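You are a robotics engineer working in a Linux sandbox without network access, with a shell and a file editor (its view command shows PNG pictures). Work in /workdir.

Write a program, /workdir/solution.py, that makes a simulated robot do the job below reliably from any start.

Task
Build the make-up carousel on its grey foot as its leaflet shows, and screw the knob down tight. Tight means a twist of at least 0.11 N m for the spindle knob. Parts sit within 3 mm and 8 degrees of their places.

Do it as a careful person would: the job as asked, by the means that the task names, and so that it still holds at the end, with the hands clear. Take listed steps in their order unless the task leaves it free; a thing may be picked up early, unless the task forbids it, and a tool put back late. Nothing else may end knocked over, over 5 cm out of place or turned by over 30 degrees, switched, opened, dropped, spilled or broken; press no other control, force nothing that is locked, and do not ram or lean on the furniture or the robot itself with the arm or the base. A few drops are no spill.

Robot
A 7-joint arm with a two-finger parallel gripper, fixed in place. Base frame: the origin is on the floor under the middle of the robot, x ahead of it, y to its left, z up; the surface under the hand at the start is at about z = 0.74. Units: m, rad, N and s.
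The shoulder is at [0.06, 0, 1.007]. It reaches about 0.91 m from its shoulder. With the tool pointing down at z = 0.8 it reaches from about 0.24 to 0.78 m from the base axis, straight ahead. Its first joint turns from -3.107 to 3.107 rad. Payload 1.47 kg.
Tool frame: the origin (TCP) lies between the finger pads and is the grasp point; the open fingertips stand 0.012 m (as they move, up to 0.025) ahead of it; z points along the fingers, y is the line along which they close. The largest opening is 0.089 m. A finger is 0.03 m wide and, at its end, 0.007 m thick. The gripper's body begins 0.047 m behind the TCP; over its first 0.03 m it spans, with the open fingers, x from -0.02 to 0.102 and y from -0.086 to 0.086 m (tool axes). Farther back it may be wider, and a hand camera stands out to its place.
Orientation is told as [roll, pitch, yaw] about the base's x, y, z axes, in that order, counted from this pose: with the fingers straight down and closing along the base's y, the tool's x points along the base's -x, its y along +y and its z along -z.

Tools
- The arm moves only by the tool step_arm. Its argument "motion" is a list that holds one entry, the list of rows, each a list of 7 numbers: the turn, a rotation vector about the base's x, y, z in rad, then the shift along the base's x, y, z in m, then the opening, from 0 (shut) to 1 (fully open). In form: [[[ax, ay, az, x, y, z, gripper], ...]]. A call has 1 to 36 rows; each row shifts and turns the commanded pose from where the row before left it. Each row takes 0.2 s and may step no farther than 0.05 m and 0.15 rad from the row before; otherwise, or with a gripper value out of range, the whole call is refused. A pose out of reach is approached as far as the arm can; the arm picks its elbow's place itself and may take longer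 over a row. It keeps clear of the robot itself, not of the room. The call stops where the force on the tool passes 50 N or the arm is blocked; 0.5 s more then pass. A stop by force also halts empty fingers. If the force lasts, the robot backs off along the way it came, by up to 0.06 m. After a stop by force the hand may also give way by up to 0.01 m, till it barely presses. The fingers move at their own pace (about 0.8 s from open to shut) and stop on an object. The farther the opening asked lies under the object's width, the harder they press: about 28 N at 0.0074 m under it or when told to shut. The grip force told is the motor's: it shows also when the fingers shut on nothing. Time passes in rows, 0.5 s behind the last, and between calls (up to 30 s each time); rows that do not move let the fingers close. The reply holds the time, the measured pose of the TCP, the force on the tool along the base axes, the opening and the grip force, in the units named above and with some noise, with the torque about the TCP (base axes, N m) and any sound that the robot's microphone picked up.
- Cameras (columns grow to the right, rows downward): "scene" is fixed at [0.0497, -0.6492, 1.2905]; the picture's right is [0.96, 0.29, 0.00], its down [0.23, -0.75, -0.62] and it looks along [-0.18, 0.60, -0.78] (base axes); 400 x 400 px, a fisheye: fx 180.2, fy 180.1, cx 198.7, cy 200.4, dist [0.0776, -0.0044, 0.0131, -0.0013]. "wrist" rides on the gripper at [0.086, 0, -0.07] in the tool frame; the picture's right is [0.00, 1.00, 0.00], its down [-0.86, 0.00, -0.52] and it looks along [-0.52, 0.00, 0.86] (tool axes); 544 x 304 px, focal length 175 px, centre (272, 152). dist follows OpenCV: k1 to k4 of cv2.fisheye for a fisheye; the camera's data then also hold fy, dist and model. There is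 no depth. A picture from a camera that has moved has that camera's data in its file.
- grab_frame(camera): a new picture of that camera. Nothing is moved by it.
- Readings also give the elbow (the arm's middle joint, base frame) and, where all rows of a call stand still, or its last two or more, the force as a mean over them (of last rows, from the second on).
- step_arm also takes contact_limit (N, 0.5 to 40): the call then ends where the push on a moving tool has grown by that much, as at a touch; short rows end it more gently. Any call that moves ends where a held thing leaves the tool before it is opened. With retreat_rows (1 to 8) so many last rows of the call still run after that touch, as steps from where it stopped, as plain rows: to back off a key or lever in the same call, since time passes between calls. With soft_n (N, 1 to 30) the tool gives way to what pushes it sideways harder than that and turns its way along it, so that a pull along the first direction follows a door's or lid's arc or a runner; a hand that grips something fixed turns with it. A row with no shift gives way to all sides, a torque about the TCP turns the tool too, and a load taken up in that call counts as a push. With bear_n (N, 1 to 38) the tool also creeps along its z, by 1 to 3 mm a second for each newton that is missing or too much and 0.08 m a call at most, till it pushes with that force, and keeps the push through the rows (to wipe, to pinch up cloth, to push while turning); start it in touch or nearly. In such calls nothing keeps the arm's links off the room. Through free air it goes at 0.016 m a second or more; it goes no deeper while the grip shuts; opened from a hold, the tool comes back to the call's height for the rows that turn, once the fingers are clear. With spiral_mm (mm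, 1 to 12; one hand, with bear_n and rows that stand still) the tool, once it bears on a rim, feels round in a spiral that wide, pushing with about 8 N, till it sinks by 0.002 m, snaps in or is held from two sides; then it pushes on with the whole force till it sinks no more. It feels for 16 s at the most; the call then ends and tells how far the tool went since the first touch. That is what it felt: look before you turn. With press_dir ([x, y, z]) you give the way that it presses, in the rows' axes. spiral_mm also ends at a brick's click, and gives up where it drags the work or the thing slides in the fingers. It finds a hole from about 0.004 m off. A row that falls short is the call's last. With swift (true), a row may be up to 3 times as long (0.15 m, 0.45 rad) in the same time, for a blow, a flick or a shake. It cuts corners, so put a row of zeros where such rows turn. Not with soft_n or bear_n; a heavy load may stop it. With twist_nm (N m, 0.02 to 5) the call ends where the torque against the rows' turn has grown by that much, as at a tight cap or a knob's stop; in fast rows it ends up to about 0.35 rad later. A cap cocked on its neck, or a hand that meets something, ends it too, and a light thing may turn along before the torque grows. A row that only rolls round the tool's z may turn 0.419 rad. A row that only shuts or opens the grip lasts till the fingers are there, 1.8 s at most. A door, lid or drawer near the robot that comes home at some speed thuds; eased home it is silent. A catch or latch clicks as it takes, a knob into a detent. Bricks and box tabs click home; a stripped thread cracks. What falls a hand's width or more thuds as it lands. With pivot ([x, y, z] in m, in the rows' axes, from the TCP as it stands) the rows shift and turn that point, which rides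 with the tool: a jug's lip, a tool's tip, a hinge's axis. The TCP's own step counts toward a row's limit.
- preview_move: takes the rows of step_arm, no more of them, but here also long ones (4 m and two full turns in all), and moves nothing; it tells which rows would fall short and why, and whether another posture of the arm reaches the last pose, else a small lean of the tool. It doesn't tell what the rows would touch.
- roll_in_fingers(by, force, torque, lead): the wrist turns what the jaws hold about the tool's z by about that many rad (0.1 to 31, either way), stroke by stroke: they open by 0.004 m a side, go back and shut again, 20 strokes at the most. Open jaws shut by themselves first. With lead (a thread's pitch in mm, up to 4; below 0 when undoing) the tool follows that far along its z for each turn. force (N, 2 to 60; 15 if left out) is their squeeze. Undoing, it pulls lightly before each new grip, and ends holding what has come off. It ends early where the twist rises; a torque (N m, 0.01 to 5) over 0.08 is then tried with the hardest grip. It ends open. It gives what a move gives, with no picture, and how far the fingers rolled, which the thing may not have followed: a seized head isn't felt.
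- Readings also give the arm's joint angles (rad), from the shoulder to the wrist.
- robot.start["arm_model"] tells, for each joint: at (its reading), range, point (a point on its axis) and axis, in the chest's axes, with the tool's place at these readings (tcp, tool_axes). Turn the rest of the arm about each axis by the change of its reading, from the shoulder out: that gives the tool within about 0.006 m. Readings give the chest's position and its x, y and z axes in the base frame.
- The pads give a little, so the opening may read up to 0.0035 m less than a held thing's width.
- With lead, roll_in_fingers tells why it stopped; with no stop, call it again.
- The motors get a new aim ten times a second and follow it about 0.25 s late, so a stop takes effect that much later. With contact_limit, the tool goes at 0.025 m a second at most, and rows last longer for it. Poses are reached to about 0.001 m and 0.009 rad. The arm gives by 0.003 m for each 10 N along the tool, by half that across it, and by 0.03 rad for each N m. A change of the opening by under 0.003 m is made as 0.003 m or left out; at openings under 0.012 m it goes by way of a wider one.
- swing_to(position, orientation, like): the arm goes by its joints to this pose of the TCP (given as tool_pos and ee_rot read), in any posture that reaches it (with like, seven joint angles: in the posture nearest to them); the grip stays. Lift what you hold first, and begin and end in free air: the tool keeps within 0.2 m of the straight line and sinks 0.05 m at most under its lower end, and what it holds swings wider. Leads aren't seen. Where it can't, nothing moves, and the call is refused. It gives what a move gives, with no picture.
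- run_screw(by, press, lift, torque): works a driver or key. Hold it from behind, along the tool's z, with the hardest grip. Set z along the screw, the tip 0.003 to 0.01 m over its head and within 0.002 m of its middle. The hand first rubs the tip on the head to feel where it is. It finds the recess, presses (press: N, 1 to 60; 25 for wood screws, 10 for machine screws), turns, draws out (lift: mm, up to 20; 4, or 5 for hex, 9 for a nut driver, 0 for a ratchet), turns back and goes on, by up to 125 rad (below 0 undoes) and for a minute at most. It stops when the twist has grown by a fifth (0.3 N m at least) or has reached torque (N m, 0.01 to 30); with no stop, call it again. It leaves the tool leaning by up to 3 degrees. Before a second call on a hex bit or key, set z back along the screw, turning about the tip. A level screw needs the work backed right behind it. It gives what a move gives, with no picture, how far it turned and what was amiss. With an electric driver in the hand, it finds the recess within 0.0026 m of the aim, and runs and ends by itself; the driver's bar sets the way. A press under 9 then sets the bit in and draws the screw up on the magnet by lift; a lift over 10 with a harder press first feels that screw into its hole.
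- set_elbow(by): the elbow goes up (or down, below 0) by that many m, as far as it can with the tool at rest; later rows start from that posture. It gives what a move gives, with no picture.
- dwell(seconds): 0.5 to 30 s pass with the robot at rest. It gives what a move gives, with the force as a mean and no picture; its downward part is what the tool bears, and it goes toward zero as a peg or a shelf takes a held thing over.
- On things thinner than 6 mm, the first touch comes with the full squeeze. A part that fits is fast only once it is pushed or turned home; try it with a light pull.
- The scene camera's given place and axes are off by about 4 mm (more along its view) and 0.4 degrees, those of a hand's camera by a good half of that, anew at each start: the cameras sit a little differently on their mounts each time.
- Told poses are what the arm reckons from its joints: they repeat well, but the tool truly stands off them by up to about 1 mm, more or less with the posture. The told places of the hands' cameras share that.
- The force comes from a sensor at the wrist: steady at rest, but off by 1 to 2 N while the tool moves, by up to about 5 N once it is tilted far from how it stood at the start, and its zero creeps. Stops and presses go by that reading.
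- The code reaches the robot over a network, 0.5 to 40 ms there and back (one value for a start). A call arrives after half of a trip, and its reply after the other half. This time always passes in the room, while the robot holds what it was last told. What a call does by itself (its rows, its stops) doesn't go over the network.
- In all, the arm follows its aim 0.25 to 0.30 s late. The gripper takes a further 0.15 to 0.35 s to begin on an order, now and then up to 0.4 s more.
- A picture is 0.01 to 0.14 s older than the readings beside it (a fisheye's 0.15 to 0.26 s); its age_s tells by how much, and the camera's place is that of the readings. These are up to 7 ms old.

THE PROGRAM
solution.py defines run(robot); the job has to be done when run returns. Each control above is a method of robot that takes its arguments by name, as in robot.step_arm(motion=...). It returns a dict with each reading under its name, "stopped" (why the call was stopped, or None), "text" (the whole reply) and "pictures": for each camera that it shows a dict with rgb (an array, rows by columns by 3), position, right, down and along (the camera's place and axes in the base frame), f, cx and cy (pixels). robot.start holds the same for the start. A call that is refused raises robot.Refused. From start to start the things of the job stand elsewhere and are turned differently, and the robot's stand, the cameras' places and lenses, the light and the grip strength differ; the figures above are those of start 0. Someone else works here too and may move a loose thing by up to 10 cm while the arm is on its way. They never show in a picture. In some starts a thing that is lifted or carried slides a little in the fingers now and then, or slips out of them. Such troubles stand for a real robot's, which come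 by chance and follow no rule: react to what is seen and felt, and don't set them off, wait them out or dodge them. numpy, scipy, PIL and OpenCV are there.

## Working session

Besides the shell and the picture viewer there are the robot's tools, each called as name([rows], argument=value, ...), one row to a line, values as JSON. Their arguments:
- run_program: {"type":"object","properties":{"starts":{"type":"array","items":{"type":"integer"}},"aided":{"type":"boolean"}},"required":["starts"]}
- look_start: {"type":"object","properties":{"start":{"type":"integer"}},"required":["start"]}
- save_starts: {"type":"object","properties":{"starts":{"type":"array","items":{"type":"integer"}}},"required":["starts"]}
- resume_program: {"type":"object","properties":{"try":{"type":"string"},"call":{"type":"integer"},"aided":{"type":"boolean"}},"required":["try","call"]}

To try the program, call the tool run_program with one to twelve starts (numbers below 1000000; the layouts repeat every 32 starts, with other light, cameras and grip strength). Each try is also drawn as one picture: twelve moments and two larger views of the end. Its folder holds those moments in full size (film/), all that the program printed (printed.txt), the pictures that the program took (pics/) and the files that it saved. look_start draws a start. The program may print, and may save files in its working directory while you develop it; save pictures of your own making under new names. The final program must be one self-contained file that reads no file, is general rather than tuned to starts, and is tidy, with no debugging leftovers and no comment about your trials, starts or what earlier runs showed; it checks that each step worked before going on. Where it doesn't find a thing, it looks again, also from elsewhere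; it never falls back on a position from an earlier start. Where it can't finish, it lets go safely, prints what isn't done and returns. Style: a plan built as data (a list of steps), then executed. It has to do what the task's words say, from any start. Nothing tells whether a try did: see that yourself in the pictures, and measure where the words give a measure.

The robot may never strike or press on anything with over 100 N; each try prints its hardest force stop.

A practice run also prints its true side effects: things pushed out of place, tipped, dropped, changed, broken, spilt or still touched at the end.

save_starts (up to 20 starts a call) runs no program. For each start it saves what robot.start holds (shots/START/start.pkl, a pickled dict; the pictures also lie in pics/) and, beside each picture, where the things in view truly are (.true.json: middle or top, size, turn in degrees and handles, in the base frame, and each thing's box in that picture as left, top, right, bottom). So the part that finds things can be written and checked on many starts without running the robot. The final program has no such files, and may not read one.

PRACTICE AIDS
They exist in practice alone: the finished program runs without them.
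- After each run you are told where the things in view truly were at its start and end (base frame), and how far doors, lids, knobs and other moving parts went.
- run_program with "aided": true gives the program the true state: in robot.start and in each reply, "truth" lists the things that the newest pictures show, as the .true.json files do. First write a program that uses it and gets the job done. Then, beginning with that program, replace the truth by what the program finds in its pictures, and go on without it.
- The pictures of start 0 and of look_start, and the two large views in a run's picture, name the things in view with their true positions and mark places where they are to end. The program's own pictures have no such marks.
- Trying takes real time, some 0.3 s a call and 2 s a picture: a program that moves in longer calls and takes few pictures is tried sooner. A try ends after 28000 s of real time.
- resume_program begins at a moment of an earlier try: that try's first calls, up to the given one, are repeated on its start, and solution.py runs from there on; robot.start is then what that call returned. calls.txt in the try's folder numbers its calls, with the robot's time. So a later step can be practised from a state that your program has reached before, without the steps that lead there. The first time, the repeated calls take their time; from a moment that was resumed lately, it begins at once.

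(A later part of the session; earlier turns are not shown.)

```bash
cd /workdir && sed -n 341,670p src/g_build.py
```

```text
    def set_aside(self, thing):
        """Takes a part, which may lie in any way, to the open table; where it is hemmed in, a neighbour goes first."""
        cost, tool = self.way_aside(thing)
        if cost > AWKWARD + 5:
            for other in sorted(self.scene.loose, key=lambda other: apart(other.middle, thing.middle)):
                if other is not thing and other.shape not in PLATES and apart(other.middle, thing.middle) < 55 + thing.shape.radius:
                    other_cost, other_tool = self.way_aside(other)
                    if other_cost < cost - 3:
                        self.take(other, other_tool)
                        self.set_down()
                        self.give_up_on(thing, "may have shifted")
            if tool is None:
                self.draw_out(thing)
        self.take(thing, tool)
        return self.set_down()

    def draw_out(self, thing):
        """Drags a part that cannot be gripped toward the open table, under the shut fingertips."""
        arm, room, shift = self.arm, self.scene.room(thing), self.scene.way_out(thing)
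        top = np.r_[thing.middle[:2], thing.heights[1]]
        options = [(sum(room.cost(pose, hand_points(0.0), TABLE + 200) for pose in (tool, tool.shifted(shift))) + 5 * share + 4 * (np.pi - tool.tilt), tool)
                   for share in (0, 0.6) for tool in fingertips_on(top + share * min(thing.shape.radius, 15) * unit(shift))]
        cost, tool = min(options, key=lambda option: option[0])
        self.note("draw", cost, shift)
        if cost < np.inf:
            arm.jaws = 0.0
            self.scene.bad_poses.append(tool)
            self.travel(tool.raised(20))
            arm.feel(tool.raised(-10), 3.0)
            arm.follow(line(arm.aim, arm.aim.shifted(shift), 2.0), bear_n=4.0)
            arm.aim = arm.pose
            arm.go_straight(arm.aim.raised(30), 10.0)

    def make_room(self, step):
        """Moves the parts away that the finished carousel would hem in."""
        scene = self.scene
        finished = [Thing(later.shape, scene.carousel @ later.seat) for later in PLAN if later.shape in (DISH, DECK)]
        if self.held:
            self.set_down()
        for thing in list(scene.loose):
            if thing.shape in (COLUMN, COLLAR, KNOB, CUP) and apart(thing.pose.p, scene.carousel.p) < 190:
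                if self.best_grasp([thing], more=finished)[0] > 3.4 and self.best_grasp([thing])[0] < np.inf:
                    self.set_aside(thing)

    # -------- putting a part in

    def seats(self, step):
        return [self.scene.carousel @ step.seat @ Pose(step.drop * UP, spin(yaw)) for yaw in same_shape_turns(step.shape)]

    def fetch(self, step):
        """Takes a part in a way that also suits its seat; where there is none, it is first stood elsewhere."""
        scene = self.scene
        for thing in list(scene.loose):
            askew, raised = thing.pose.tilt > 0.02, thing.pose.p[2] > TABLE + RACK_FLOOR + 2
            if (askew or raised) and apart(thing.middle, scene.carousel.p) < 115 + thing.shape.radius:
                self.set_aside(thing)
        things = [thing for thing in scene.loose if thing.shape is step.shape]
        if not things:
            raise Trouble(f"no {step.shape.name} is to be seen")
        styles, seats = STRAIGHT[:1] if step.shape is KNOB else STYLES, self.seats(step)
        upright = [thing for thing in things if thing.pose.tilt <= 0.02]
        _, thing, tool = self.best_grasp(upright, lambda held: seats, styles)
        if tool is None:
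            thing = self.set_aside(self.best_grasp(upright)[1] or self.best_grasp(things)[1] or things[0])
            tool = self.best_grasp([thing], lambda held: seats, styles)[2]
        self.take(thing, tool)

    def bring_round(self, step):
        """Gives the carousel a quarter turn, by the part that has the step's seat, where that seat is too far away."""
        arm, scene = self.arm, self.scene
        seat, axis = scene.carousel(step.seat.p), scene.carousel.p
        if step.shape not in (DIVIDER, CUP) or apart(seat, SHOULDER) < max(UPRIGHT_REACH, apart(axis, SHOULDER) + 15):
            return
        handle = next(thing for thing in scene.placed() if thing.shape is (COLUMN if step.shape is DIVIDER else DECK))
        room, grip, angle = scene.room(handle), GRIPS[handle.shape], np.copysign(np.pi / 2, np.cross(axis - SHOULDER, seat - axis)[2])
        tools = [tool.raised(4) for tool in grasps(handle, 0.0)]
        tools = [tool for tool in tools if all(Posture(self.about_spindle(share * angle, tool).raised(30)).allowed(0) for share in np.linspace(0, 1, 7))]
        if tools:
            tool = min(tools, key=lambda tool: room.grasp_cost(tool, grip))
            arm.jaws = grip.width + grip.play
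            self.travel(tool.raised(30))
            if not arm.feel(tool, 5.0, 3.0):
                raise Trouble(f"something is in the way of the fingers at the {handle.shape.name}")
            arm.set_jaws(grip.width - grip.squeeze)
            arm.go([self.about_spindle(share * angle, arm.aim) for share in np.linspace(0, 1, 25)])
            scene.carousel = self.about_spindle(angle, scene.carousel)
            self.open_and_rise(grip)
            self.note("turned round", angle)

    def insert(self, step):
        """Carries the held part over its seat and lowers it in; gives the seat in the carousel's axes and whether it went all the way."""
        arm, scene, shape = self.arm, self.scene, step.shape
        costs = scene.room().seat_costs(self.held, self.seats(step))
        self.note("seat cost", costs.min())
        if costs.min() == np.inf:
            raise Trouble(f"the {shape.name} cannot be put in as it is held")
        seat = step.seat @ Pose(R=spin(same_shape_turns(shape)[costs.argmin()]))

        def tool(height, out=0.0, across=0.0, yaw=0.0):
            return scene.carousel @ seat @ Pose([out, across, height], spin(yaw)) @ self.held.pose.inverse()

        high, hover = CARRY_HEIGHT + 15 - seat.p[2], max(step.entry, step.drop) + (26 if shape is DIVIDER else 18)
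        scene.bad_poses.append(tool(step.drop))
        self.travel(tool(high).shifted(tool(high).R[:, 1] * np.sign(self.held.pose.p[1]) * 1.3 * GRIPS[shape].rim))
        view = self.look()
        self.check_hold(view)
        self.measure_carousel(view)
        arm.go_straight(tool(high))
        for out, across, yaw in step.tries:
            def way(height):
                return tool(height, out + step.out * (height > 25), across, yaw)

            arm.go_straight(way(hover), 30.0)
            self.check_hold(self.look())
            arm.go_straight(way(hover))
            left = self.lower(way, step)
            self.note("lowered", left)
            if left < step.drop + step.doubt:
                scene.bad_poses.pop()
                return seat, left < step.drop + 2.5
            if shape is DIVIDER and left > step.entry + 7:  # it shows only its edge, so the early touch tells that it has slid
                self.held = self.held.carried_by(arm.pose.inverse() @ arm.pose.raised(step.entry - left))
            arm.follow(line(arm.aim, way(hover), 8.0))
            self.check_opening()
        raise Trouble(f"the {shape.name} does not go in")

    def lower(self, way, step):
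        """Lowers the part, giving way sideways where it rubs; tells how far it then is above its seat."""
        arm, rested, given = self.arm, self.arm.force, np.zeros(3)
        levels = [level for level in (step.entry - 7, step.entry - 22, 26, 24) if step.drop + 10 < level < step.entry]
        for level in sorted(levels, reverse=True) + [step.drop - 1.0 * (step.drop == 0)]:
            for catch in range(step.shoves):
                reached = arm.feel(way(level).shifted(given), step.push * (1 + 0.35 * catch), 2.0 if level < 12 or level > step.entry - 23 else 4.0)
                arm.rest()
                left, push = arm.pose.p[2] - way(0).p[2], arm.force - rested
                self.note("  level", level, reached, left, push, arm.reply["torque"])
                self.check_opening()
                if np.hypot(*push[:2]) > 1.0:
                    given += np.clip(0.18 * push, -1, 1) * [1, 1, 0]
                if reached or left < step.drop + 0.8:
                    break
                if left > step.entry - 2.5 or catch == step.shoves - 1 or (catch == 2 and left < step.drop + step.doubt):
                    return left
        return left

    def put_in(self, step):
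        scene, home = self.scene, False
        if step.shape is COLUMN and not scene.has(COLUMN):  # grooves that point askew to the arm can all be reached
            scene.turn_carousel_to(azimuth(scene.carousel.p) + np.pi / 4)
        if not scene.in_seat(step):
            if self.held and (self.held.shape is not step.shape or scene.room().seat_costs(self.held, self.seats(step)).min() == np.inf):
                self.set_down()
            if not self.held:
                self.bring_round(step)
                self.fetch(step)
            seat, home = self.insert(step)
            if step.shape is KNOB:
                self.start_thread()
            self.let_go()
            scene.built.append(Thing(step.shape, seat))
        self.inspect(step, home)

    def inspect(self, step, home):
        """Checks that the part sits in its seat, from all sides where there is doubt; if not, it counts as lost."""
        scene, part = self.scene, self.scene.in_seat(step)
        placed = part.carried_by(scene.carousel)
        above = placed.pose.at_height(TABLE + 180).p if step.shape is BALL and apart(placed.middle, SHOULDER) < UPRIGHT_REACH else scene.carousel(200 * UP)
        self.arm.jaws = 70.0
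        self.travel(Pose(above, hand_axes(heading_and_lean(self.arm.aim.R)[0])))
        view = self.look()
        self.measure_carousel(view)
        if home and scene.seated(part, [view]):
            return
        if not scene.seated(part, self.look_round(placed.middle, 130, 0.7)):
            scene.built.remove(part)
            scene.lost = placed
            raise Trouble(f"the {step.shape.name} is not in its seat")

    # -------- the knob

    def about_spindle(self, angle, pose):
        axis = Pose(self.scene.carousel.p)
        return axis @ Pose(R=spin(angle)) @ axis.inverse() @ pose

    def down_the_thread(self, angle):
        return self.about_spindle(-angle, self.arm.aim).raised(-angle * THREAD_PITCH / (2 * np.pi))

    def start_thread(self):
        self.arm.follow([self.down_the_thread(0.1 * k) for k in range(1, 9)], twist_nm=0.08)

    def screw_down(self, step):
        """Runs the knob down its thread, then tightens it while bearing on it, so that the foot does not turn along."""
        arm, knob, grip = self.arm, self.scene.in_seat(step), GRIPS[KNOB]
        arm.jaws = grip.width + 12
        hold = next(grasps(knob.carried_by(self.scene.carousel), 0.0)).p
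        tool = Pose(hold, hand_axes(azimuth(hold) + np.pi))
        self.travel(tool.raised(25))
        arm.go_straight(tool.raised(25))
        if not arm.feel(tool, 5.0):
            raise Trouble("something is in the way of the fingers at the knob")
        for _ in range(6):
            arm.note(self.robot.roll_in_fingers(by=12.0, force=15.0, torque=0.06, lead=THREAD_PITCH))
            arm.aim, arm.jaws = arm.pose, arm.opening
            self.note("rolled", arm.reply["stopped"], arm.reply["fingers rolled"], arm.pose.p, arm.twist)
            knob.pose = knob.pose.at_height(max(step.seat.p[2], knob.pose.p[2] - arm.reply["fingers rolled"] * THREAD_PITCH / (2 * np.pi)))
            if arm.reply["stopped"]:
                break
        arm.go_straight(Pose(arm.aim.p, tool.R))
        slack = arm.reply["torque"][2]
        arm.set_jaws(grip.width - grip.squeeze)
        self.note("gripped knob", arm.opening, arm.force, arm.reply["torque"])
        twists = [0.0]
        for _ in range(16):
            arm.follow([self.down_the_thread(0.01 * min(k, 5)) for k in range(1, 9)], bear_n=14.0)
            arm.aim = arm.pose
            twists.append(arm.reply["torque"][2] - slack)
            self.note("turned", arm.reply["stopped"], arm.twist, arm.force, arm.reply["torque"], arm.pose.p)
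            if twists[-1] > 0.24 or min(twists[-2:]) > 0.155:
                break
        else:
            raise Trouble("the knob does not get tight")
        self.open_and_rise(grip)
        knob.pose = step.seat
        self.inspect(step, True)

    # -------- when a step fails

    def recover(self, failures):
        """Gets clear of the work and looks at everything anew."""
        arm, scene = self.arm, self.scene
        arm.aim = arm.pose
        if self.held and not self.holds():
            self.note("LOST", self.held, arm.pose, self.look())
            scene.lost, self.held = self.held.carried_by(arm.pose), None
        if not self.held:
            arm.set_jaws(min(FULL_OPENING, max(arm.jaws, arm.opening + 10)))
        arm.follow(line(arm.aim, arm.aim.raised(40), 8.0))
        if self.held and failures % 2 == 0:
            self.set_down()
        if self.held:
            views = []
            for angle in (np.pi, 1.4 * np.pi):
                self.travel(Pose(scene.carousel.p + 290 * UP, hand_axes(azimuth(scene.carousel.p) + angle)))
                views.append(self.look())
            scene.find_carousel(views)
        elif scene.ground is not None:
            self.seek_lost()
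            views = self.survey()
            self.seek_lost()
            for shape in filter(scene.missing, KIT):
                self.seek(shape, views, scene.carousel.p, 700)

    def carry_out(self, step):
        self.note("STEP", step.title)
        for failures in range(ATTEMPTS):
            try:
                if failures:
                    self.recover(failures)
                step.action(self, step)
                return True
            except (Trouble, self.robot.Refused) as trouble:
                self.note("TROUBLE", trouble)
                reason = trouble
        print(f"gave up, as {reason}")
        return False

    def retire(self):
        """Puts down what the hand still holds and takes the hand well away from the work."""
        arm = self.arm
        arm.aim = arm.pose
        with suppress(Trouble, self.robot.Refused):
            if self.held and self.holds():
                self.set_down()
        with suppress(Trouble, self.robot.Refused):
            if self.held and self.holds():
                arm.feel(arm.aim.at_height(TABLE), 3.0, 4.0)
                self.let_go()
        with suppress(self.robot.Refused):
            arm.follow(line(arm.aim, arm.aim.at_height(max(arm.aim.p[2], SURVEY_HEIGHT))))


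class Step(NamedTuple):
    title: str
    action: Callable
    shape: Shape = None
    seat: Pose = None  # the part's place in the carousel's axes
    entry: float = 0.0  # how far above its seat the part first meets something
    push: float = 6.0  # the force at which lowering stops, N
    shoves: int = 6  # how often it is pushed on, a little harder each time
    doubt: float = 2.5  # a part that stands firm no higher than this above its seat is let go and looked at
    drop: float = 0.0  # how far above its seat it is let go
    out: float = 0.0  # how far outward it is held while it enters
    tries: tuple = ((0, 0, 0), (0, 0, 0), (1.6, 0, 0), (-1.6, 0, 0), (0, 1.6, 0), (0, -1.6, 0))  # shifts and turns to try, in this order


SIDEWAYS = tuple((0, across, 0) for across in (0, 0.8, -0.8, 0, 1.6, -1.6, 2.4, -2.4))
ROUND_ABOUT = tuple((*(min(k, 1 + k / 6) * 0.6 * toward(2.4 * k)[:2]), 0.08 * (k % 3 - 1) * (k > 0)) for k in range(12))
PLAN = [
    Step("find the foot", Builder.find_foot),
    Step("find the parts", Builder.take_stock),
    Step("make room round the foot", Builder.make_room),
    *[Step(f"ball {k + 1} into its seat", Builder.put_in, BALL, seat, push=4, doubt=6, drop=11.5) for k, seat in enumerate(round_the_axis(SEAT_CIRCLE, 12, range(0, 360, 60)))],
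    Step("dish over the spindle", Builder.put_in, DISH, Pose(28 * UP), entry=116, push=8, doubt=12),
    Step("column over the spindle", Builder.put_in, COLUMN, Pose(32 * UP), entry=112, push=7, doubt=16),
    *[Step(f"divider {k + 1} into its groove", Builder.put_in, DIVIDER, seat, entry=85.4, push=5, doubt=17.5, out=1.3, tries=SIDEWAYS)
      for k, seat in enumerate(round_the_axis(45.7, 32, (0, 270, 90, 180)))],
    Step("deck onto the column", Builder.put_in, DECK, Pose(117 * UP), entry=27, push=5),
    Step("collar over the spindle", Builder.put_in, COLLAR, Pose(123 * UP), entry=21, doubt=5),
    Step("knob onto the spindle", Builder.put_in, KNOB, Pose(141.3 * UP), entry=3, push=5, doubt=2),
    Step("screw the knob down tight", Builder.screw_down, KNOB, Pose(134 * UP)),
    *[Step(f"cup {k + 1} into its hole", Builder.put_in, CUP, seat, entry=20, push=2.5, shoves=2, doubt=2, drop=7, tries=ROUND_ABOUT)
      for k, seat in enumerate(round_the_axis(HOLE_CIRCLE, 101.5, range(45, 360, 90)))],
]


def run(robot):
    builder, steps = Builder(robot), list(PLAN)
    while steps and builder.carry_out(steps[0]):
        steps.pop(0)
    builder.retire()
    for step in steps:
        print("not done:", step.title)
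```

```bash
cd /workdir && cp -r src src_v7 && cat t39.py && cat ed.py && cat src/z_debug.py && cat exp/drop4.py && cat summ.py dl.sh
```

```text
import dev,numpy as np,cv2,sys,time
ns=dev.load(dev.ALL); globals().update({k:v for k,v in ns.items() if not k.startswith('__')})
np.set_printoptions(suppress=True,precision=0,linewidth=200)
for a in sys.argv[1:]:
    run,k=a.split(':'); b,S=dev.offline(ns,run,int(k)); s=b.scene; t=([x for x in s.loose if x.pose.tilt>0.02] or s.loose)[-1]
    t0=time.time(); cost,tool=b.way_aside(t)
    print(a,t.shape.name,t.middle,'tilt %.0f'%np.degrees(t.pose.tilt),'way %.1f'%cost,'%.0fs'%(time.time()-t0),end=' ')
    if tool is not None:
        held=t.carried_by(tool.inverse()); s.loose.remove(t); room=s.room(); places=list(s.free_places(t.shape,tool.p))
        for up in (1,0):
            seats=resting_poses(places,up,held); c=room.seat_costs(held,seats)
            if c.min()<np.inf: break
        if not up: c+=[room.righting_cost(Thing(held.shape,x)) if q<np.inf else 0 for x,q in zip(seats,c)]
        t=Thing(t.shape,seats[c.argmin()]); print('up',up,'%.1f'%c.min(),t.middle,'top %.0f'%np.degrees(wrap(bearing(t.pose.R[:,2])-azimuth(t.middle))),end=' ')
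        if not up:
            s.loose.append(t); cost,tool=b.way_aside(t); print('next %.1f'%cost,'lean %.0f'%(180-np.degrees(t.carried_by(tool.inverse()).pose.tilt)),end='')
    else:
        room,shift=s.room(t),s.way_out(t); top=np.r_[t.middle[:2],t.heights[1]]
        o=[(sum(room.cost(p,hand_points(0.0),TABLE+200) for p in (tool,tool.shifted(shift)))+5*share+4*(np.pi-tool.tilt),share,tool.R[2]*100) for share in (0,0.6) for tool in fingertips_on(top+share*min(t.shape.radius,15)*unit(shift))]
        print('drag',shift,min(o,key=lambda x:x[0]),end='')
    print()
def sub(f,old,new,count=1):
    p=f'src/{f}.py'; s=open(p).read()
    assert s.count(old)>=1,(f,old); assert count!=1 or s.count(old)==1,(f,old,s.count(old))
    open(p,'w').write(s.replace(old,new))
def between(f,a,b,new):
    p=f'src/{f}.py'; s=open(p).read(); i=s.index(a); j=s.index(b,i+len(a)) if b else len(s)
    open(p,'w').write(s[:i]+new+s[j:])


# ---- development only
import pickle, time, traceback, sys
np.set_printoptions(suppress=True, precision=2, linewidth=200)
SHOTS = []
STOP_ON_LOSS = True
NAMES = {shape.name: shape for shape in KIT}
def _fmt(x):
    if isinstance(x, Thing): return f"{x.shape.name} {_fmt(x.pose)}"
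    if isinstance(x, Pose): return f"{x.p.round(2)} r{turn_vector(x.R).round(3).tolist()}"
    if isinstance(x, View) or (isinstance(x, list) and x and isinstance(x[0], View)): return ""
    if isinstance(x, (float, np.floating)): return f"{x:.2f}"
    return str(x)
def _truth(b, shape, near):
    T = [t for t in (getattr(b, 'truth', None) or []) if t['name'].split()[-1] == shape.name]
    if not T: return ""
    c = near(shape.height / 2 * UP)
    t = min(T, key=lambda t: np.linalg.norm(1000 * np.array(t['centre']) - c))
    return f" | err {(c - 1000 * np.array(t['centre'])).round(1)} mytilt {np.degrees(near.tilt):.0f} yaw {np.degrees(wrap(near.yaw - np.radians(t['yaw']), 2 * np.pi / shape.order)) if shape.order else 0:.0f} tilt {t['tilt']}"
def _note(b, *what):
    extra, s = "", b.scene
    if what[0] in ("sight", "stray", "set down"): extra = _truth(b, what[1].shape, what[1].pose)
    if what[0] in ("gripped", "hold"): extra = _truth(b, what[1].shape, b.arm.pose @ what[1].pose)
    if what[0] == "carousel": extra = _truth(b, COLUMN if s.has(COLUMN) else FOOT, what[1] @ Pose(32 * UP * s.has(COLUMN)))
    if what[0] == "seated": extra = _truth(b, s.built[-1].shape, s.carousel @ s.built[-1].pose)
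    if what[0] == "surveyed":
        extra = f"missing { {k.name: s.missing(k) for k in KIT if s.missing(k)} } moved {[t.shape.name for t in s.moved(what[1])]} carousel {_fmt(s.carousel)}"
        MAPS.append((len(SHOTS), s.ground.astype(np.uint16), s.table.astype(bool), s.grid.corner))
    if what[0] == "LOST": b.lost = what[1].shape.name
    if what[0] == "TROUBLE": extra = " || " + str([l for l in b.arm.reply["text"].splitlines() if "reach" in l or "stop" in l])[:200]
    LOG.write(f"[{b.arm.reply['clock']:.0f} #{len(SHOTS) - 1} c{CALLS[0]}] " + " ".join(map(_fmt, what)) + extra + "\n"); LOG.flush()
Builder.note = _note
_seated = Scene.seated
def _s(s, part, views):
    r = _seated(s, part, views)
    if not r or len(views) > 1: B.note("UNSEATED" if not r else "SEATED", part.shape.name, len(views), _truth(B, part.shape, s.carousel @ part.pose))
    return r
Scene.seated = _s
MAPS = []
def _picture(b):
    r = b.robot.grab_frame(camera="wrist"); b.truth = r.get("truth")
    f = sys._getframe(1); tag = []
    while f and f.f_code.co_name != "carry_out": tag.append(f.f_code.co_name); f = f.f_back
    SHOTS.append(dict(pic=r["pictures"]["wrist"], truth=b.truth, tag=tag[:4], call=CALLS[0], reply={k: v for k, v in {**b.arm.reply, **r}.items() if k not in ("truth", "pictures", "text")}, state=_state(b)))
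    return {**b.arm.reply, "pictures": r["pictures"]}
def _state(b):
    P = lambda p: (p.p.copy(), p.R.copy()); s = b.scene
    if not hasattr(b, "camera"): return None
    return dict(carousel=s.carousel and P(s.carousel), built=[(t.shape.name, P(t.pose)) for t in s.built], loose=[(t.shape.name, P(t.pose)) for t in s.loose],
                held=b.held and (b.held.shape.name, P(b.held.pose)), seat=P(b.camera.seat), wood=b.camera.wood, jaws=b.arm.jaws)
Builder.picture = _picture
_init = Builder.__init__
def _new(b, robot):
    global B
    B = b; _init(b, robot)
Builder.__init__ = _new
CALLS = [0]
class _Counting:
    def __init__(self, robot): self.robot = robot
    def __getattr__(self, name):
        value = getattr(self.robot, name)
        if name in ("start", "Refused"): return value
        def call(**kw):
            try: r = value(**kw)
            except self.robot.Refused as e: LOG.write(f"   refused {name} {np.round(kw['position'], 2) if name == 'swing_to' else ''} {str(e)[-60:]}\n"); raise
            CALLS[0] += 1
            if r.get("sound") or "sound" in r.get("text", ""): LOG.write(f"   SOUND c{CALLS[0]} {[l for l in r['text'].splitlines() if 'sound' in l]}\n")
            return r
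        return call
_run = run
def run(robot):
    global LOG
    LOG = open("log.txt", "w"); t0 = time.process_time()
    try: _run(_Counting(robot))
    except BaseException: print(traceback.format_exc()[-40:]); LOG.write(traceback.format_exc())
    LOG.write(f"cpu {time.process_time() - t0:.0f}\n")
    pickle.dump(dict(shots=SHOTS, maps=MAPS), open("shots.pkl", "wb"))
def _run(robot):
    b = Builder(robot); s, arm = b.scene, b.arm
    rng = np.random.default_rng(int(1e4 * abs(robot.start["tool_pos"][1] + robot.start["tool_pos"][0])) + SEED)
    follow, left = arm.follow, [None]
    def dropping(poses, **options):
        if left[0] is None or not b.held or options or np.linalg.norm(poses[-1].p - arm.aim.p) < 1: return follow(poses, **options)
        n, left[0] = left[0], left[0] - len(poses)
        if left[0] > 0: return follow(poses)
        left[0] = None; poses = (poses + poses[-1:] * 3)[:n + 3]; rows = arm.rows(poses)
        for row in rows[0][n:]: row[-1] = min(1, (grip_of(b.held).width + 12) / FULL_OPENING)
        robot.step_arm(motion=rows); arm.aim = poses[-1]; arm.rest(); arm.aim = arm.pose
        b.note("STEP", "  dropped at", arm.pose.p.round(), "from axis", round(apart(arm.pose.p, s.carousel.p)))
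        arm.reply["stopped"] = "forced drop"
        return False
    arm.follow = dropping
    for step in PLAN:
        b.note("STEP", step.title)
        left[0] = int(rng.uniform(3, 30)) if step.action is Builder.put_in and rng.random() < CHANCE[step.shape] else None
        if not b.carry_out(step):
            b.note("STEP", "  FAILED"); print("not done:", step.title)
            if step.shape not in (BALL, DIVIDER, CUP, COLLAR): break
            KIT[step.shape] -= s.missing(step.shape); s.lost = None
    b.overview(380, azimuth(s.carousel.p))
SEED = 0
ATTEMPTS = 6
CHANCE = {BALL: 0.3, DISH: 0.4, COLUMN: 0.6, DIVIDER: 0.7, DECK: 0.4, COLLAR: 0.6, KNOB: 0.6, CUP: 0.5}
import sys,glob,re
for f in sorted(glob.glob(f'runs/{sys.argv[1]}*/log.txt'),key=lambda f:int(f.split('start')[1].split('/')[0])):
    L=open(f).read().splitlines(); print('==',f[5:-8]); step=''; low=[]
    for l in L:
        if ' STEP ' in l: step=' '.join(l.split('STEP')[1].split()[:2]); low=[]
        if ' lowered ' in l:
            low.append(l.split()[-1])
            if len(low)>1: print('  ',step,'| retry',low[-2:])
        if "SEATED" in l or ' stray ' in l or ' set down ' in l or "SOUND" in l or 'TROUBLE' in l or 'LOST' in l or 'LIES' in l or (' surveyed ' in l and 'missing {} moved []' not in l) or l.startswith(('<run','Type','Value','Index','Attr','Key','Name')): print('  ',step,'|',re.sub(r' r\[.*?\]','',l)[:170])
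    print('   last:',step,L[-2][:20],L[-1])
#!/bin/bash
for f in runs/$1*/log.txt; do echo "== $f"; grep -E "STEP |stray|set down|TROUBLE|touched|Error| SEATED|^cpu" $f | grep -v "forced drop" | sed -e 's/ r\[[^]]*\]//' -e 's/^\[[0-9]* \(#[0-9]*\) c[0-9]*\]/\1/' -e 's/ || .*//' -e '/set down/s/ | err.*//' -e 's/  */ /g' -e 's/\(stray .*\] [01]\.[0-9]*\) \[[^]]*\]/\1/' | awk '{ if ($2=="STEP" && $3!="dropped" && $3!="FAILED") {p=$0} else { if (p) print p; p=""; print } }' | cut -c1-${2:-120}; done
```

```bash
cd /workdir && cat src/d_vision.py
```

```text
# ---------------------------------------------------------------- pictures, and fitting shapes to their edges

def camera_pose(picture):
    axes = np.c_[picture["right"], picture["down"], picture["along"]]
    return Pose(1000 * np.array(picture["position"]), Rotation.from_matrix(axes).as_matrix())


def tones(rgb):
    """Red and blue against green, and brightness, as logarithms: shade changes the last alone."""
    red, green, blue = np.moveaxis(np.log(np.asarray(rgb, np.float32) + 8), -1, 0)
    return np.stack([red - green, blue - green, green], -1)


def step(value, low, high):
    return np.clip((value - low) / (high - low), 0, 1)


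def disc(radius):
    return cv2.getStructuringElement(cv2.MORPH_ELLIPSE, (2 * radius + 1,) * 2)


class Colour:
    """The tones of a picture's pixels against those of the table, and tests for the materials on it."""

    def __init__(self, rgb, wood):
        smooth = cv2.GaussianBlur(rgb.astype(np.float32), (0, 0), 0.8)
        self.red, self.blue, self.light = np.moveaxis(tones(smooth) - wood, -1, 0)
        warm = self.red + 0.45 * np.maximum(self.blue, -0.05)
        self.warm = np.where(smooth[..., 0] > 243, np.maximum(warm, 0), warm)
        self.glare = step(smooth[..., 1], 225, 245) * step(self.light, 0.2, 0.3)
        self.lit = step(self.light, -1.9, -1.5)
        self.neutral = step(-np.abs(self.warm + 0.07), -0.17, -0.12)

    def wood(self):
        return step(-np.abs(self.warm), -0.11, -0.07) * step(-self.blue, -0.17, -0.11) * step(self.blue, -0.33, -0.25) * step(self.light, -1.2, -0.9)

    def brown(self):
        return step(self.warm, 0.0, 0.05) * step(-self.blue, -0.28, -0.2) * step(self.blue, -0.1, -0.02) * step(-self.light, 0.2, 0.4) * self.lit

    def green(self):
        return step(-self.red, 0.33, 0.45) * step(-self.blue, -0.36, -0.28) * self.lit

    def pink(self):
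        return step(self.warm, 0.1, 0.2) * step(self.blue, 0.18, 0.28)

    def grey(self):
        return step(self.blue, 0.14, 0.24) * step(-self.blue, -0.52, -0.44) * self.neutral * self.lit

    def white(self):
        return step(self.blue, 0.1, 0.2) * self.neutral * step(self.light, -0.15, 0.12)

    def black(self):
        return step(self.blue, 0.04, 0.14) * step(-self.warm, -0.15, -0.08) * step(-self.light, 0.25, 0.55)

    def brass(self):
        return np.maximum(step(-self.blue, 0.14, 0.3) * self.lit, self.glare)

    def steel(self):
        return 5 * np.clip(0.6 * self.blue - self.red, -0.1, 0.22)

    def greenish(self):
        return step(-self.red - 0.75 * np.maximum(self.blue, 0), 0.08, 0.28)

    def pinkish(self):
        return step(self.warm, 0.12, 0.22) * step(self.blue, 0.0, 0.1)

    def pale(self):
        return step(self.blue, 0.03, 0.13) * step(-self.blue, -0.52, -0.44) * step(self.red + 0.75 * self.blue, -0.4, -0.2) * (1 - self.pinkish())

    def dark(self):
        return np.maximum(self.pale() * step(-self.light, 0.25, 0.55), step(-self.light, 1.1, 1.5))

    def yellowish(self):
        return np.maximum(step(-self.blue, 0.12, 0.26), self.glare)

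    def glint(self):
        """Small bright spots; bright lines do not count."""
        ends = [np.round(4 + np.outer((-4, 4), toward(angle)[:2])).astype(int).tolist() for angle in np.arange(8) * np.pi / 8]
        lines = [cv2.morphologyEx(self.light, cv2.MORPH_OPEN, cv2.line(np.zeros((9, 9), np.uint8), *pair, 1)) for pair in ends]
        return step(self.light - np.max(lines, 0), 0.04, 0.4) * step(self.light, -0.6, -0.4) * (1 - self.greenish()) * (1 - self.pinkish())


# Lenient tests, which a material passes on all its faces, also in shade.
MAY_BE = {"green": Colour.greenish, "pink": Colour.pinkish, "pale": Colour.pale, "black": Colour.dark, "brass": Colour.yellowish, "steel": Colour.pale}


class Camera:
    """What is learnt about the hand's camera: its true seat on the mount and the table's colour in it."""

    def __init__(self, reply):
        self.mount = tool_pose(reply).inverse() @ camera_pose(reply["pictures"]["wrist"])
        self.seat = Pose()
        self.wood_samples = []
        self.wood = np.array([0.2, -0.33, 5.1], np.float32)

    def learn_wood(self, rgb):
        seen = tones(rgb[:170:3, ::3]).reshape(-1, 3)
        red, blue, light = seen.T
        self.wood_samples.append(seen[(red > 0) & (red < 0.36) & (blue < -0.15) & (blue > -0.55) & (light > 4.7)])
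        samples = np.vstack(self.wood_samples)
        if len(samples) > 300:
            self.wood = np.median(samples, 0)


class View:
    """One picture of the hand's camera."""

    def __init__(self, reply, camera):
        picture = reply["pictures"]["wrist"]
        self.camera, self.opening, self.rgb = camera, 1000 * reply["opening"], np.asarray(picture["rgb"])
        self.focal, self.centre = picture["f"], np.array([picture["cx"], picture["cy"]]) - 0.5
        self.tool = Pose(tool_pose(reply).p, camera_pose(picture).R @ camera.mount.R.T)
        smooth = cv2.GaussianBlur(self.rgb.astype(np.float32), (0, 0), 0.6)
        self.signal = smooth @ np.float32([[0.3, 1.2, 0], [0.5, -1.2, -1.2], [0.2, 0, 1.2]]) / float(np.exp(camera.wood[2]))
        self.clear, self.images = self.past_the_hand(), {}

    @property
    def pose(self):
        return self.tool @ self.camera.mount @ self.camera.seat

    def past_the_hand(self):
        mask = np.zeros(self.rgb.shape[:2], np.uint8)
        for block in hand_blocks(self.opening)[:10]:
            corners = self.project(self.tool(block_points(block, 1e3)))[0]
            cv2.fillConvexPoly(mask, cv2.convexHull(np.round(corners).astype(np.int32)), 1)
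        mask[int(0.9 * len(mask)):] = 1
        return 1 - cv2.dilate(mask, np.ones((3, 3), np.uint8), borderType=cv2.BORDER_CONSTANT, borderValue=1)

    def project(self, points):
        local = self.pose.inverse()(points)
        depth = np.maximum(local[..., 2], 1.0)
        return local[..., :2] / depth[..., None] * self.focal + self.centre, depth

    def rays(self, pixels):
        return unit(np.c_[(pixels - self.centre) / self.focal, np.ones(len(pixels))] @ self.pose.R.T)

    def pick(self, image, pixels, mode=cv2.INTER_LINEAR):
        """The image's values at rows of pixels; zero outside of it."""
        pixels = np.clip(pixels, -9, 9999).astype(np.float32)
        values = cv2.remap(image, pixels.reshape(-1, pixels.shape[-2], 2), None, mode)
        return values.reshape(pixels.shape[:-1] + image.shape[2:])

    def shows(self, pixels):
        return self.pick(self.clear, pixels, cv2.INTER_NEAREST) > 0

    def image(self, test):
        """For each pixel, how well its colour passes the test."""
        if test not in self.images:
            self.images[test] = test(Colour(self.rgb, self.camera.wood)).astype(np.float32)
        return self.images[test]

    def covered_by(self, thing):
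        """The pixels at which the thing shows."""
        (pixels, depth), mask = self.project(thing.points), np.zeros(self.clear.shape, np.uint8)
        column, row = np.round(pixels[(pixels >= 0).all(1) & (pixels < np.subtract(mask.shape[::-1], 1)).all(1)]).astype(int).T
        mask[row, column] = 1
        return cv2.dilate(mask, disc(1 + int(1.8 * self.focal / max(depth.mean(), 60)))) > 0

    def share(self, thing, test):
        """How well the colours where the thing should show pass the test; None where it is far off or out of view."""
        pixels = self.project(thing.points)[0]
        shown = self.shows(pixels)
        if shown.mean() > (0.6 if thing.shape.radius < 50 else 0.3) and np.linalg.norm(thing.middle - self.pose.p) < 450 + thing.shape.radius:
            return float(self.pick(self.image(test), pixels)[shown].mean())


def depths(eye, rays, thing):
    """How far each ray from the eye goes till it meets the thing."""
    shape, back = thing.shape, thing.pose.inverse()
    origin, rays, size = back(eye), rays @ back.R.T, np.hypot(shape.radius, shape.height / 2)
    offset = shape.height / 2 * UP - origin
    middle = rays @ offset
    near = offset @ offset - middle ** 2 < size ** 2
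    steps = middle[near, None] + np.arange(-size, size, 1.5)
    hits = inside(shape, origin + steps[..., None] * rays[near, None]) & (steps > 0)
    result = np.full(len(rays), np.inf)
    result[near] = np.where(hits, steps, np.inf).min(1)
    return result


class Trace:
    """The edges of a thing that a view shows, and on which of their sides its material should be seen."""
    SIDE = 1.5  # pixels

    def __init__(self, view, thing, others, most=400):
        self.view, eye = view, view.pose.p
        self.material = view.image(MAY_BE[thing.shape.material])
        edges = thing.shape.outline(thing.pose.inverse()(eye))
        if thing.shape is not FINGERS:
            edges = edges[view.shows(view.project(thing.pose(edges[:, :3]))[0])][::1 + len(edges) // (2 * most)]
        self.points, self.tangents = thing.pose(edges[:, :3]), edges[:, 3:] @ thing.pose.R.T
        pixels, normals = self.in_picture(Pose())[1:]
        things = [thing] + [other for other in others if other is not thing]
        rays = view.rays(np.vstack([pixels + side * self.SIDE * normals for side in (0, -1, 1)]))
        met = np.array([depths(eye, rays, other) for other in things]).reshape(len(things), 3, -1)
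        alike = np.array([other.shape.material == thing.shape.material for other in things])
        keep = met[:, 0].min(0) > np.linalg.norm(self.points - eye, axis=1) - 1.5
        self.sides = (alike[met[:, 1:].argmin(0)] & np.isfinite(met[:, 1:].min(0)))[:, keep]
        self.points, self.tangents = self.points[keep], self.tangents[keep]

    def __len__(self):
        return len(self.points)

    def in_picture(self, move):
        """The points after a move, their pixels and the edges' normals there."""
        points = move(self.points)
        pixels = self.view.project(points)[0]
        along = unit(self.view.project(points + 0.1 * self.tangents @ move.R.T)[0] - pixels + 1e-12)
        return points, pixels, np.c_[-along[:, 1], along[:, 0]]

    def agreement(self, pixels, normals):
        """How well the material lies on the right sides of edges at these pixels (any number for each point, points last)."""
        seen = [self.view.pick(self.material, pixels + side * self.SIDE * normals) for side in (-1, 1)]
        first, second = [0.2 + 0.8 * np.where(expected, share, 1 - share) for expected, share in zip(self.sides, seen)]
        return first * second

    def merits(self, shifts):
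        """For each shift of the thing and each point, how clear an edge is there."""
        view, (points, _, normals) = self.view, self.in_picture(Pose())
        pixels = view.project(points + shifts[:, None])[0]
        change = np.linalg.norm(view.pick(view.signal, pixels + 0.6 * normals) - view.pick(view.signal, pixels - 0.6 * normals), axis=-1)
        return (0.1 + np.sqrt(np.minimum(change, 0.3))) * self.agreement(pixels, normals) * view.shows(pixels)

    def match(self, move, reach):
        """For each point: how far off the picture's edge is (pixels), how clear it is, and how the pixel moves with the point."""
        view, (points, pixels, normals) = self.view, self.in_picture(move)
        offsets = np.arange(-reach - 1, reach + 1.01, 0.25)
        across = pixels + offsets[:, None, None] * normals
        profile = view.pick(view.signal, across, cv2.INTER_CUBIC)
        contrast = np.linalg.norm(profile[4:] - profile[:-4], axis=-1)
        before, here, after, offsets = contrast[:-2], contrast[1:-1], contrast[2:], offsets[3:-3]
        agreement = self.agreement(across[3:-3], normals)
        merit = (here > before) * (here >= after) * np.sqrt(here) * agreement * np.exp(-(offsets[:, None] / reach) ** 2)
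        best = (merit.argmax(0), np.arange(len(points)))
        error = offsets[best[0]] + 0.125 * (before - after)[best] / np.minimum((before - 2 * here + after)[best], -1e-9)
        weight = here[best] ** 2 / (here[best] ** 2 + 0.07 ** 2) * agreement[best] * (merit[best] > 0)
        slope = np.c_[normals * view.focal, -(normals * (pixels - view.centre)).sum(1)] / view.project(points)[1][:, None]
        return points, np.where(weight > 0, error, 0.0), weight, slope @ view.pose.R.T


def traces(views, things, others, most=400):
    every = [Trace(view, thing, [*things, *others], most) for view in views for thing in things]
    return [trace for trace in every if len(trace)]


def search(views, things, span, turns=(np.zeros(3),), others=(), axes=np.eye(3)):
    """The move (a shift within span along the first two axes, and one of the turns) after which the things' edges show best."""
    pivot = things[0].pose.p
    spacing = max(0.6, 0.7 * min(view.project(pivot[None])[1][0] / view.focal for view in views))
    steps = np.arange(-np.ceil(span / spacing), np.ceil(span / spacing) + 1) * spacing
    shifts = np.array([(x, y, 0) for x in steps for y in steps if np.hypot(x, y) <= span + spacing / 2]) @ axes.T
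    best = (-1.0, Pose())
    for vector in turns:
        move = Pose(pivot, turn(vector)) @ Pose(-pivot)
        found = traces(views, [thing.carried_by(move) for thing in things], others, 150)
        merits = sum((trace.merits(shifts).sum(1) for trace in found), np.zeros(len(shifts))) / (5 + sum(map(len, found)))
        if merits.max() > best[0]:
            best = (merits.max(), move.shifted(shifts[merits.argmax()]))
    return best[1]


def height_merits(view, thing, others, lifts):
    """How well the thing's edges show if it is raised by each of the lifts; edges that slide along themselves don't count."""
    trace = Trace(view, thing, others)
    if not len(trace):
        return np.zeros(len(lifts))
    (_, pixels, normals), raised = trace.in_picture(Pose()), trace.in_picture(Pose(UP))[1]
    weights = step(np.abs(((raised - pixels) * normals).sum(1)), 0.08, 0.4)
    return trace.merits(lifts[:, None] * UP) @ weights / (weights.sum() + 1)


LEVEL = (5, 5, 1e-3, 1e-5, 1e-5, 0.2)
REACHES = (3, 2.5, 2, 1.5, 1.5, 1.2, 1.2)


def fit(views, bodies, slack=LEVEL, others=(), reaches=REACHES, frame=None, camera_slack=None):
    """Moves the bodies (each a list of things) onto their edges in the views.

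    slack is the expected error of each pose: a shift and a turn in the axes of frame, about its origin.
    With camera_slack the camera moves on its mount too, and the wide open fingers count as well.
    Gives each body's move and the share of its edges that the pictures confirm.
    """
    camera, moves = views[0].camera, [Pose() for _ in bodies]
    stiffness = 1 / np.r_[np.tile(slack, len(bodies)), camera_slack or (1e-6,) * 6] ** 2
    frames = [frame or Pose(things[0].pose.p) for things in bodies]
    fingers = [Trace(view, Thing(FINGERS, view.tool @ Pose(-20 * UP)), ()) for view in views if camera_slack]
    moved = np.zeros(len(stiffness))
    for number, reach in enumerate(reaches):
        if number in (0, len(reaches) // 2):
            found = [(k, move.inverse(), trace) for k, move in enumerate(moves)
                     for trace in traces(views, [thing.carried_by(move) for thing in bodies[k]], others)]
        matrix, vector, support = np.diag(stiffness), -stiffness * moved, np.zeros((len(bodies), 2))
        for k, back, trace in found + [(None, None, trace) for trace in fingers]:
            (points, error, weight, slope), eye = trace.match(Pose() if k is None else moves[k] @ back, reach), trace.view.pose
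            rows = np.zeros((len(error), len(moved)))
            rows[:, -6:] = -np.c_[slope @ eye.R, np.cross(points - eye.p, slope) @ eye.R]
            if k is not None:
                rows[:, 6 * k:6 * k + 6] = np.c_[slope @ frames[k].R, np.cross(points - frames[k].p, slope) @ frames[k].R]
                support[k] += (weight * (np.abs(error) < 0.8)).sum(), len(error)
            weight = weight / (1 + (3 * error / reach) ** 2) ** 2 / (0.2 if k is None else 0.6) ** 2
            matrix += rows.T @ (rows * weight[:, None])
            vector += rows.T @ (weight * error)
        change = np.linalg.solve(matrix, vector)
        moved += change
        nudges = [Pose(part[:3], turn(part[3:])) for part in change.reshape(-1, 6)]
        moves = [about @ nudge @ about.inverse() @ move for about, nudge, move in zip(frames, nudges, moves)]
        if camera_slack:
            camera.seat = camera.seat @ nudges[-1]
    return moves, support[:, 0] / np.maximum(support[:, 1], 12)
```

```bash
cd /workdir && cat src/e1_scene.py src/e2_locate.py
```

```text
# ---------------------------------------------------------------- finding things on the table

RACK_FLOOR, RACK_TOP, RIM = 5.0, 16.0, 8.0


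class Grid:
    """Square cells over a piece of the table."""

    def __init__(self, middle, half, cell):
        self.cell, self.count = cell, 2 * int(half / cell) + 1
        self.corner = np.array(middle[:2], float) - cell * (self.count // 2)
        self.places = self.corner + cell * np.stack(np.meshgrid(*[np.arange(self.count)] * 2), -1)

    def cells(self, points):
        column, row = np.moveaxis(np.clip(np.round((points[..., :2] - self.corner) / self.cell).astype(int), 0, self.count - 1), -1, 0)
        return row, column

    def distances(self, point):
        return np.linalg.norm(self.places - point[:2], axis=-1)

    def distances_from(self, thing):
        """How far each cell is from what the thing covers, seen from above."""
        outline = cv2.convexHull(np.int32(self.cells(thing.pose(thing.shape.corners))[::-1]).T.copy())
        return self.cell * cv2.distanceTransform(cv2.fillConvexPoly(np.ones((self.count,) * 2, np.uint8), outline, 0), cv2.DIST_L2, 5)

    def best(self, score):
        return self.places.reshape(-1, 2)[score.argmax()]

    def lay(self, view, image, height):
        """The image as it lies on the level plane that high over the table."""
        plane = np.c_[[self.cell, 0, 0], [0, self.cell, 0], np.r_[self.corner, TABLE + height] - view.pose.p]
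        local = view.pose.R.T @ plane
        lens = np.array([[view.focal, 0, view.centre[0]], [0, view.focal, view.centre[1]], [0, 0, 1]])
        laid = cv2.warpPerspective(image.astype(np.float32), lens @ local, (self.count,) * 2, flags=cv2.INTER_LINEAR | cv2.WARP_INVERSE_MAP)
        steps = np.arange(self.count)
        return laid * (local[2, 0] * steps + local[2, 1] * steps[:, None] + local[2, 2] > 1)

    def agreed(self, views, test, height):
        """How much the views agree on a colour that passes the test at that height; near and steep views count most."""
        total = weight = 0.0
        for view in views:
            drop = max(view.pose.p[2] - TABLE - height, 1.0)
            share = self.lay(view, view.clear, height) * drop / np.hypot(self.distances(view.pose.p), drop) ** 3 * 400 ** 2
            total, weight = total + share * self.lay(view, view.image(test), height), weight + share
        return (total / (weight + 0.15)).astype(np.float32)

    def mean_over(self, values, region):
        """The mean of values over a region about each cell; the region is a test of x and y."""
        x, y = np.meshgrid(*[self.cell * np.arange(-int(110 / self.cell), int(110 / self.cell) + 1)] * 2)
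        kernel = region(x, y).astype(np.float32)
        rim = min(np.flatnonzero(kernel.any(0) | kernel.any(1))[0], len(kernel) - 1 - np.flatnonzero(kernel.any(0) | kernel.any(1))[-1])
        kernel = kernel[rim:len(kernel) - rim, rim:len(kernel) - rim]
        return cv2.filter2D(values, -1, kernel / kernel.sum())


def band(inner, outer, sector=None):
    def region(x, y):
        inside = (np.hypot(x, y) >= inner) & (np.hypot(x, y) <= outer)
        return inside if sector is None else inside & (np.abs(wrap(np.arctan2(y, x) - sector * np.pi / 4)) < 0.5)
    return region


def strip(yaw, x0, x1, y0, y1):
    def region(x, y):
        along, across = x * np.cos(yaw) + y * np.sin(yaw), y * np.cos(yaw) - x * np.sin(yaw)
        return (along >= x0) & (along <= x1) & (across >= y0) & (across <= y1)
    return region


# For each round part: its material, the height of its face, the ring that shows the material and the ring that does not.
FACES = {
    FOOT: (Colour.grey, 12, (0, 64), (76, 88)), DISH: (Colour.green, 12, (0, 80), (92, 102)), DECK: (Colour.green, 10, (0, 66), (76, 84)),
    CUP: (Colour.pink, 45, (0, 18), (25, 32)), COLUMN: (Colour.white, 86, (7, 18), (24, 31)), COLLAR: (Colour.black, 10, (6, 13), (18, 25)),
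    KNOB: (Colour.brass, 25, (0, 12), (20, 27)), BALL: (Colour.steel, 11, (0, 5.5), (11, 17))}


def likeness(grid, views, shape, table, lift=0.0):
    """For each cell, how much the views look as if the shape stood there (lift above the table), and with which yaw."""
    if shape is DIVIDER:
        white, rack = grid.agreed(views, Colour.white, 65), grid.agreed(views, Colour.brown, RACK_TOP)
        yaws = np.arange(32) * np.pi / 16
        scores = [grid.mean_over(white, strip(yaw, -34, 8, -2.5, 2.5))
                  - np.maximum(grid.mean_over(white, strip(yaw, -34, 8, 8, 16)), grid.mean_over(white, strip(yaw, -34, 8, -16, -8)))
                  - 0.3 * grid.mean_over(white, strip(yaw, -54, -40, -3, 3)) for yaw in yaws]
        scores = [score * step(grid.mean_over(rack, strip(yaw, -40, 40, -18, 18)), 0.0, 0.25) for score, yaw in zip(scores, yaws)]
        return np.max(scores, 0), yaws[np.argmax(scores, 0)]
    material, height, inner, outer = FACES[shape]
    face, wood = grid.agreed(views, material, height + lift) * table, grid.agreed(views, Colour.wood, 0) * table
    round_it = np.sort([grid.mean_over(face, band(*outer, sector)) for sector in range(8)], 0)
    score = grid.mean_over(face, band(*inner)) - (round_it[-2:] if shape is BALL else round_it[-5:]).mean(0)
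    about = band(shape.radius + 6, shape.radius + 36)
    in_the_open = step(grid.mean_over(wood, about) / (grid.mean_over(table, about) + 0.01), 0.1, 0.35)
    return score * in_the_open * grid.mean_over(table, band(0, 9)) ** 2, np.zeros(score.shape)


def table_top(grid, views):
    """The cells of the table: the rectangle about the largest stretch of wood, less its rim."""
    patches, count = ndimage.label(ndimage.binary_opening(grid.agreed(views, Colour.wood, 0) > 0.5, np.ones((3, 3))))
    table = np.zeros(patches.shape, np.uint8)
    if count:
        largest = patches == 1 + np.bincount(patches.ravel())[1:].argmax()
        outline = cv2.boxPoints(cv2.minAreaRect(np.argwhere(largest)[:, ::-1].astype(np.float32)))
        cv2.fillConvexPoly(table, np.round(outline).astype(np.int32), 1)
    return cv2.erode(table, disc(round(RIM / grid.cell))).astype(np.float32)


def obstacle_heights(grid, views):
    """For each cell, the lowest height at which the views see past it, to the table or to a low wooden block."""
    heights = np.full((grid.count,) * 2, 300.0, np.float32)
    for level in (280, 250, 220, 200, 180, 160, 140, 120, 100, 85, 70, 55, 45, 35, 25, RACK_TOP):
        past = [(np.maximum(view.image(Colour.wood), view.image(Colour.brown)) > 0.5) * view.clear for view in views]
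        heights[sum(grid.lay(view, image, level) for view, image in zip(views, past)) > 1.5] = level
    heights[(grid.agreed(views, Colour.wood, 0) > 0.5) & (grid.agreed(views, Colour.brown, RACK_TOP) < 0.3)] = 0
    return heights


# ---------------------------------------------------------------- finding a part that may lie in any way

PLATES = (FOOT, DISH, DECK)
ANY_WAY = (4, 4, 4, 0.15, 0.15, 0.15)
ORIENTATIONS = Rotation.create_group("I").as_matrix() @ turn([0.2, 0.13, 0.0])
FLIPS = [np.diag(signs) for signs in ((1, 1, 1), (1, -1, -1), (-1, -1, 1), (-1, 1, -1))]
AT_REST = FLIPS[:2] + [turn(np.pi / 2 * toward(k * np.pi / 6)) for k in range(12)]


def evidence(view, shape, known):
    """For each pixel: 1 where it shows the shape's material and no known thing explains that, -1 where the shape cannot be."""
    material = cv2.dilate(step(view.image(Colour.glint), 0, 0.6), disc(4)) if shape is BALL else view.image(MAY_BE[shape.material])
    gain = 2 * material - 1
    for thing in known:
        covered = view.covered_by(thing)
        if covered.any():
            stands_out = thing.shape in PLATES and material[covered].mean() < 0.4
            gain[covered] = np.clip(gain[covered], -0.3, float(stands_out))
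    return gain * view.clear


def likely_spots(grid, views, gains, shape, allowed):
    """The points over the grid at which the views agree best on something unexplained, the likeliest first."""
    heights = np.arange(3, 35 if shape is BALL else 170, 5)
    patch = band(0, min(0.7 * shape.radius, 25))
    scores = np.array([grid.mean_over(sum(grid.lay(view, gain, height) for view, gain in zip(views, gains)), patch) for height in heights])
    score = scores.max(0) * allowed
    while score.max() > 0.3:
        place = grid.best(score)
        yield np.r_[place, TABLE + heights[scores.argmax(0).flat[score.argmax()]]]
        score[grid.distances(place) < shape.radius + 20] = 0


def overlap(views, gains, points):
    """The evidence within the outline of the points, summed over the views."""
    total = 0.0
    for view, gain in zip(views, gains):
        outline = cv2.convexHull(np.int32(8 * np.clip(view.project(points)[0], 0, np.subtract(gain.shape[::-1], 1))))
        left, top, width, height = cv2.boundingRect(outline // 8)
        mask = cv2.fillConvexPoly(np.zeros((height, width), np.float32), outline - [8 * left, 8 * top], 1.0, shift=3)
        total += float(np.vdot(mask, gain[top:top + height, left:left + width]))
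    return total


def outline_poses(views, gains, shape, spot):
    """Poses near the spot in which the shape's outline covers the evidence well."""
    centre = Pose(-shape.height / 2 * UP)
    corners, arm = centre(shape.corners), np.hypot(shape.radius, shape.height / 2)

    def merit(pose):
        points = pose(corners)
        return overlap(views, gains, points) - 30 * max(0.0, TABLE - 1 - points[:, 2].min())

    def climb(best, size):
        for _ in range(5):
            before = best
            for nudge in size * np.vstack([np.eye(6), -np.eye(6)]):
                pose = Pose(best[1].p + nudge[:3], turn(1.5 * nudge[3:] / arm) @ best[1].R)
                best = max(best, (merit(pose), pose), key=lambda option: option[0])
            if best is before:
                break
        return best

    options = [(merit(Pose(spot, R)), Pose(spot, R)) for R in ORIENTATIONS]
    for count, size in ((40, 0.16), (16, 0.08), (8, 0.04), (6, 0.02)):
        options = sorted([climb(option, size * arm) for option in sorted(options, key=lambda option: -option[0])[:count]], key=lambda option: -option[0])
    poses = [pose @ Pose(R=flip) for _, pose in options[:3] for flip in FLIPS[:4 if shape is DIVIDER else 2]]
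    if shape in (KNOB, CUP, COLLAR):  # their outlines are nearly the same from all sides
        poses += [Pose(poses[0].p, R) for R in AT_REST]
    return [pose @ centre for pose in poses]


def locate(views, gains, shape, spot, others):
    """The part near the spot as the views show it, and the share of its edges that they confirm."""
    def refined(thing):
        (move,), (support,) = fit(views, [[thing]], ANY_WAY, others, (5, 4) + REACHES, Pose(thing.middle))
        return support, thing.carried_by(move)

    support, thing = max((refined(Thing(shape, pose)) for pose in outline_poses(views, gains, shape, spot)), key=lambda option: option[0])
    if shape.order == 4:
        turns = [yaw * thing.pose.R[:, 2] for yaw in np.arange(15) * np.pi / 30]
        support, thing = refined(thing.carried_by(search(views, [thing], 1, turns, others)))
    return thing, support


def locate_ball(views, gains, spot):
    """The ball near the spot, and how clearly it shows; its glint seems to lie half its radius over its middle."""
    grid, heights = Grid(spot, 20, 1.0), np.arange(12, 36, 2)
    glints = [cv2.GaussianBlur(cv2.dilate(view.image(Colour.glint) * (gain > 0), disc(1)), (0, 0), 1.5) for view, gain in zip(views, gains)]
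    seen = np.sort([[grid.lay(view, glint, height) for view, glint in zip(views, glints)] for height in heights], 1)
    scores = (seen[:, :-1].sum(1) + 0.3 * seen[:, -1]) / (len(views) - 0.7)
    level = scores.max((1, 2)).argmax()
    lift = heights[level] - 1.5 * BALL.radius
    return Thing(BALL, standing(grid.best(scores[level]), 0.0, TABLE + lift * (lift > 3))), scores.max()
```

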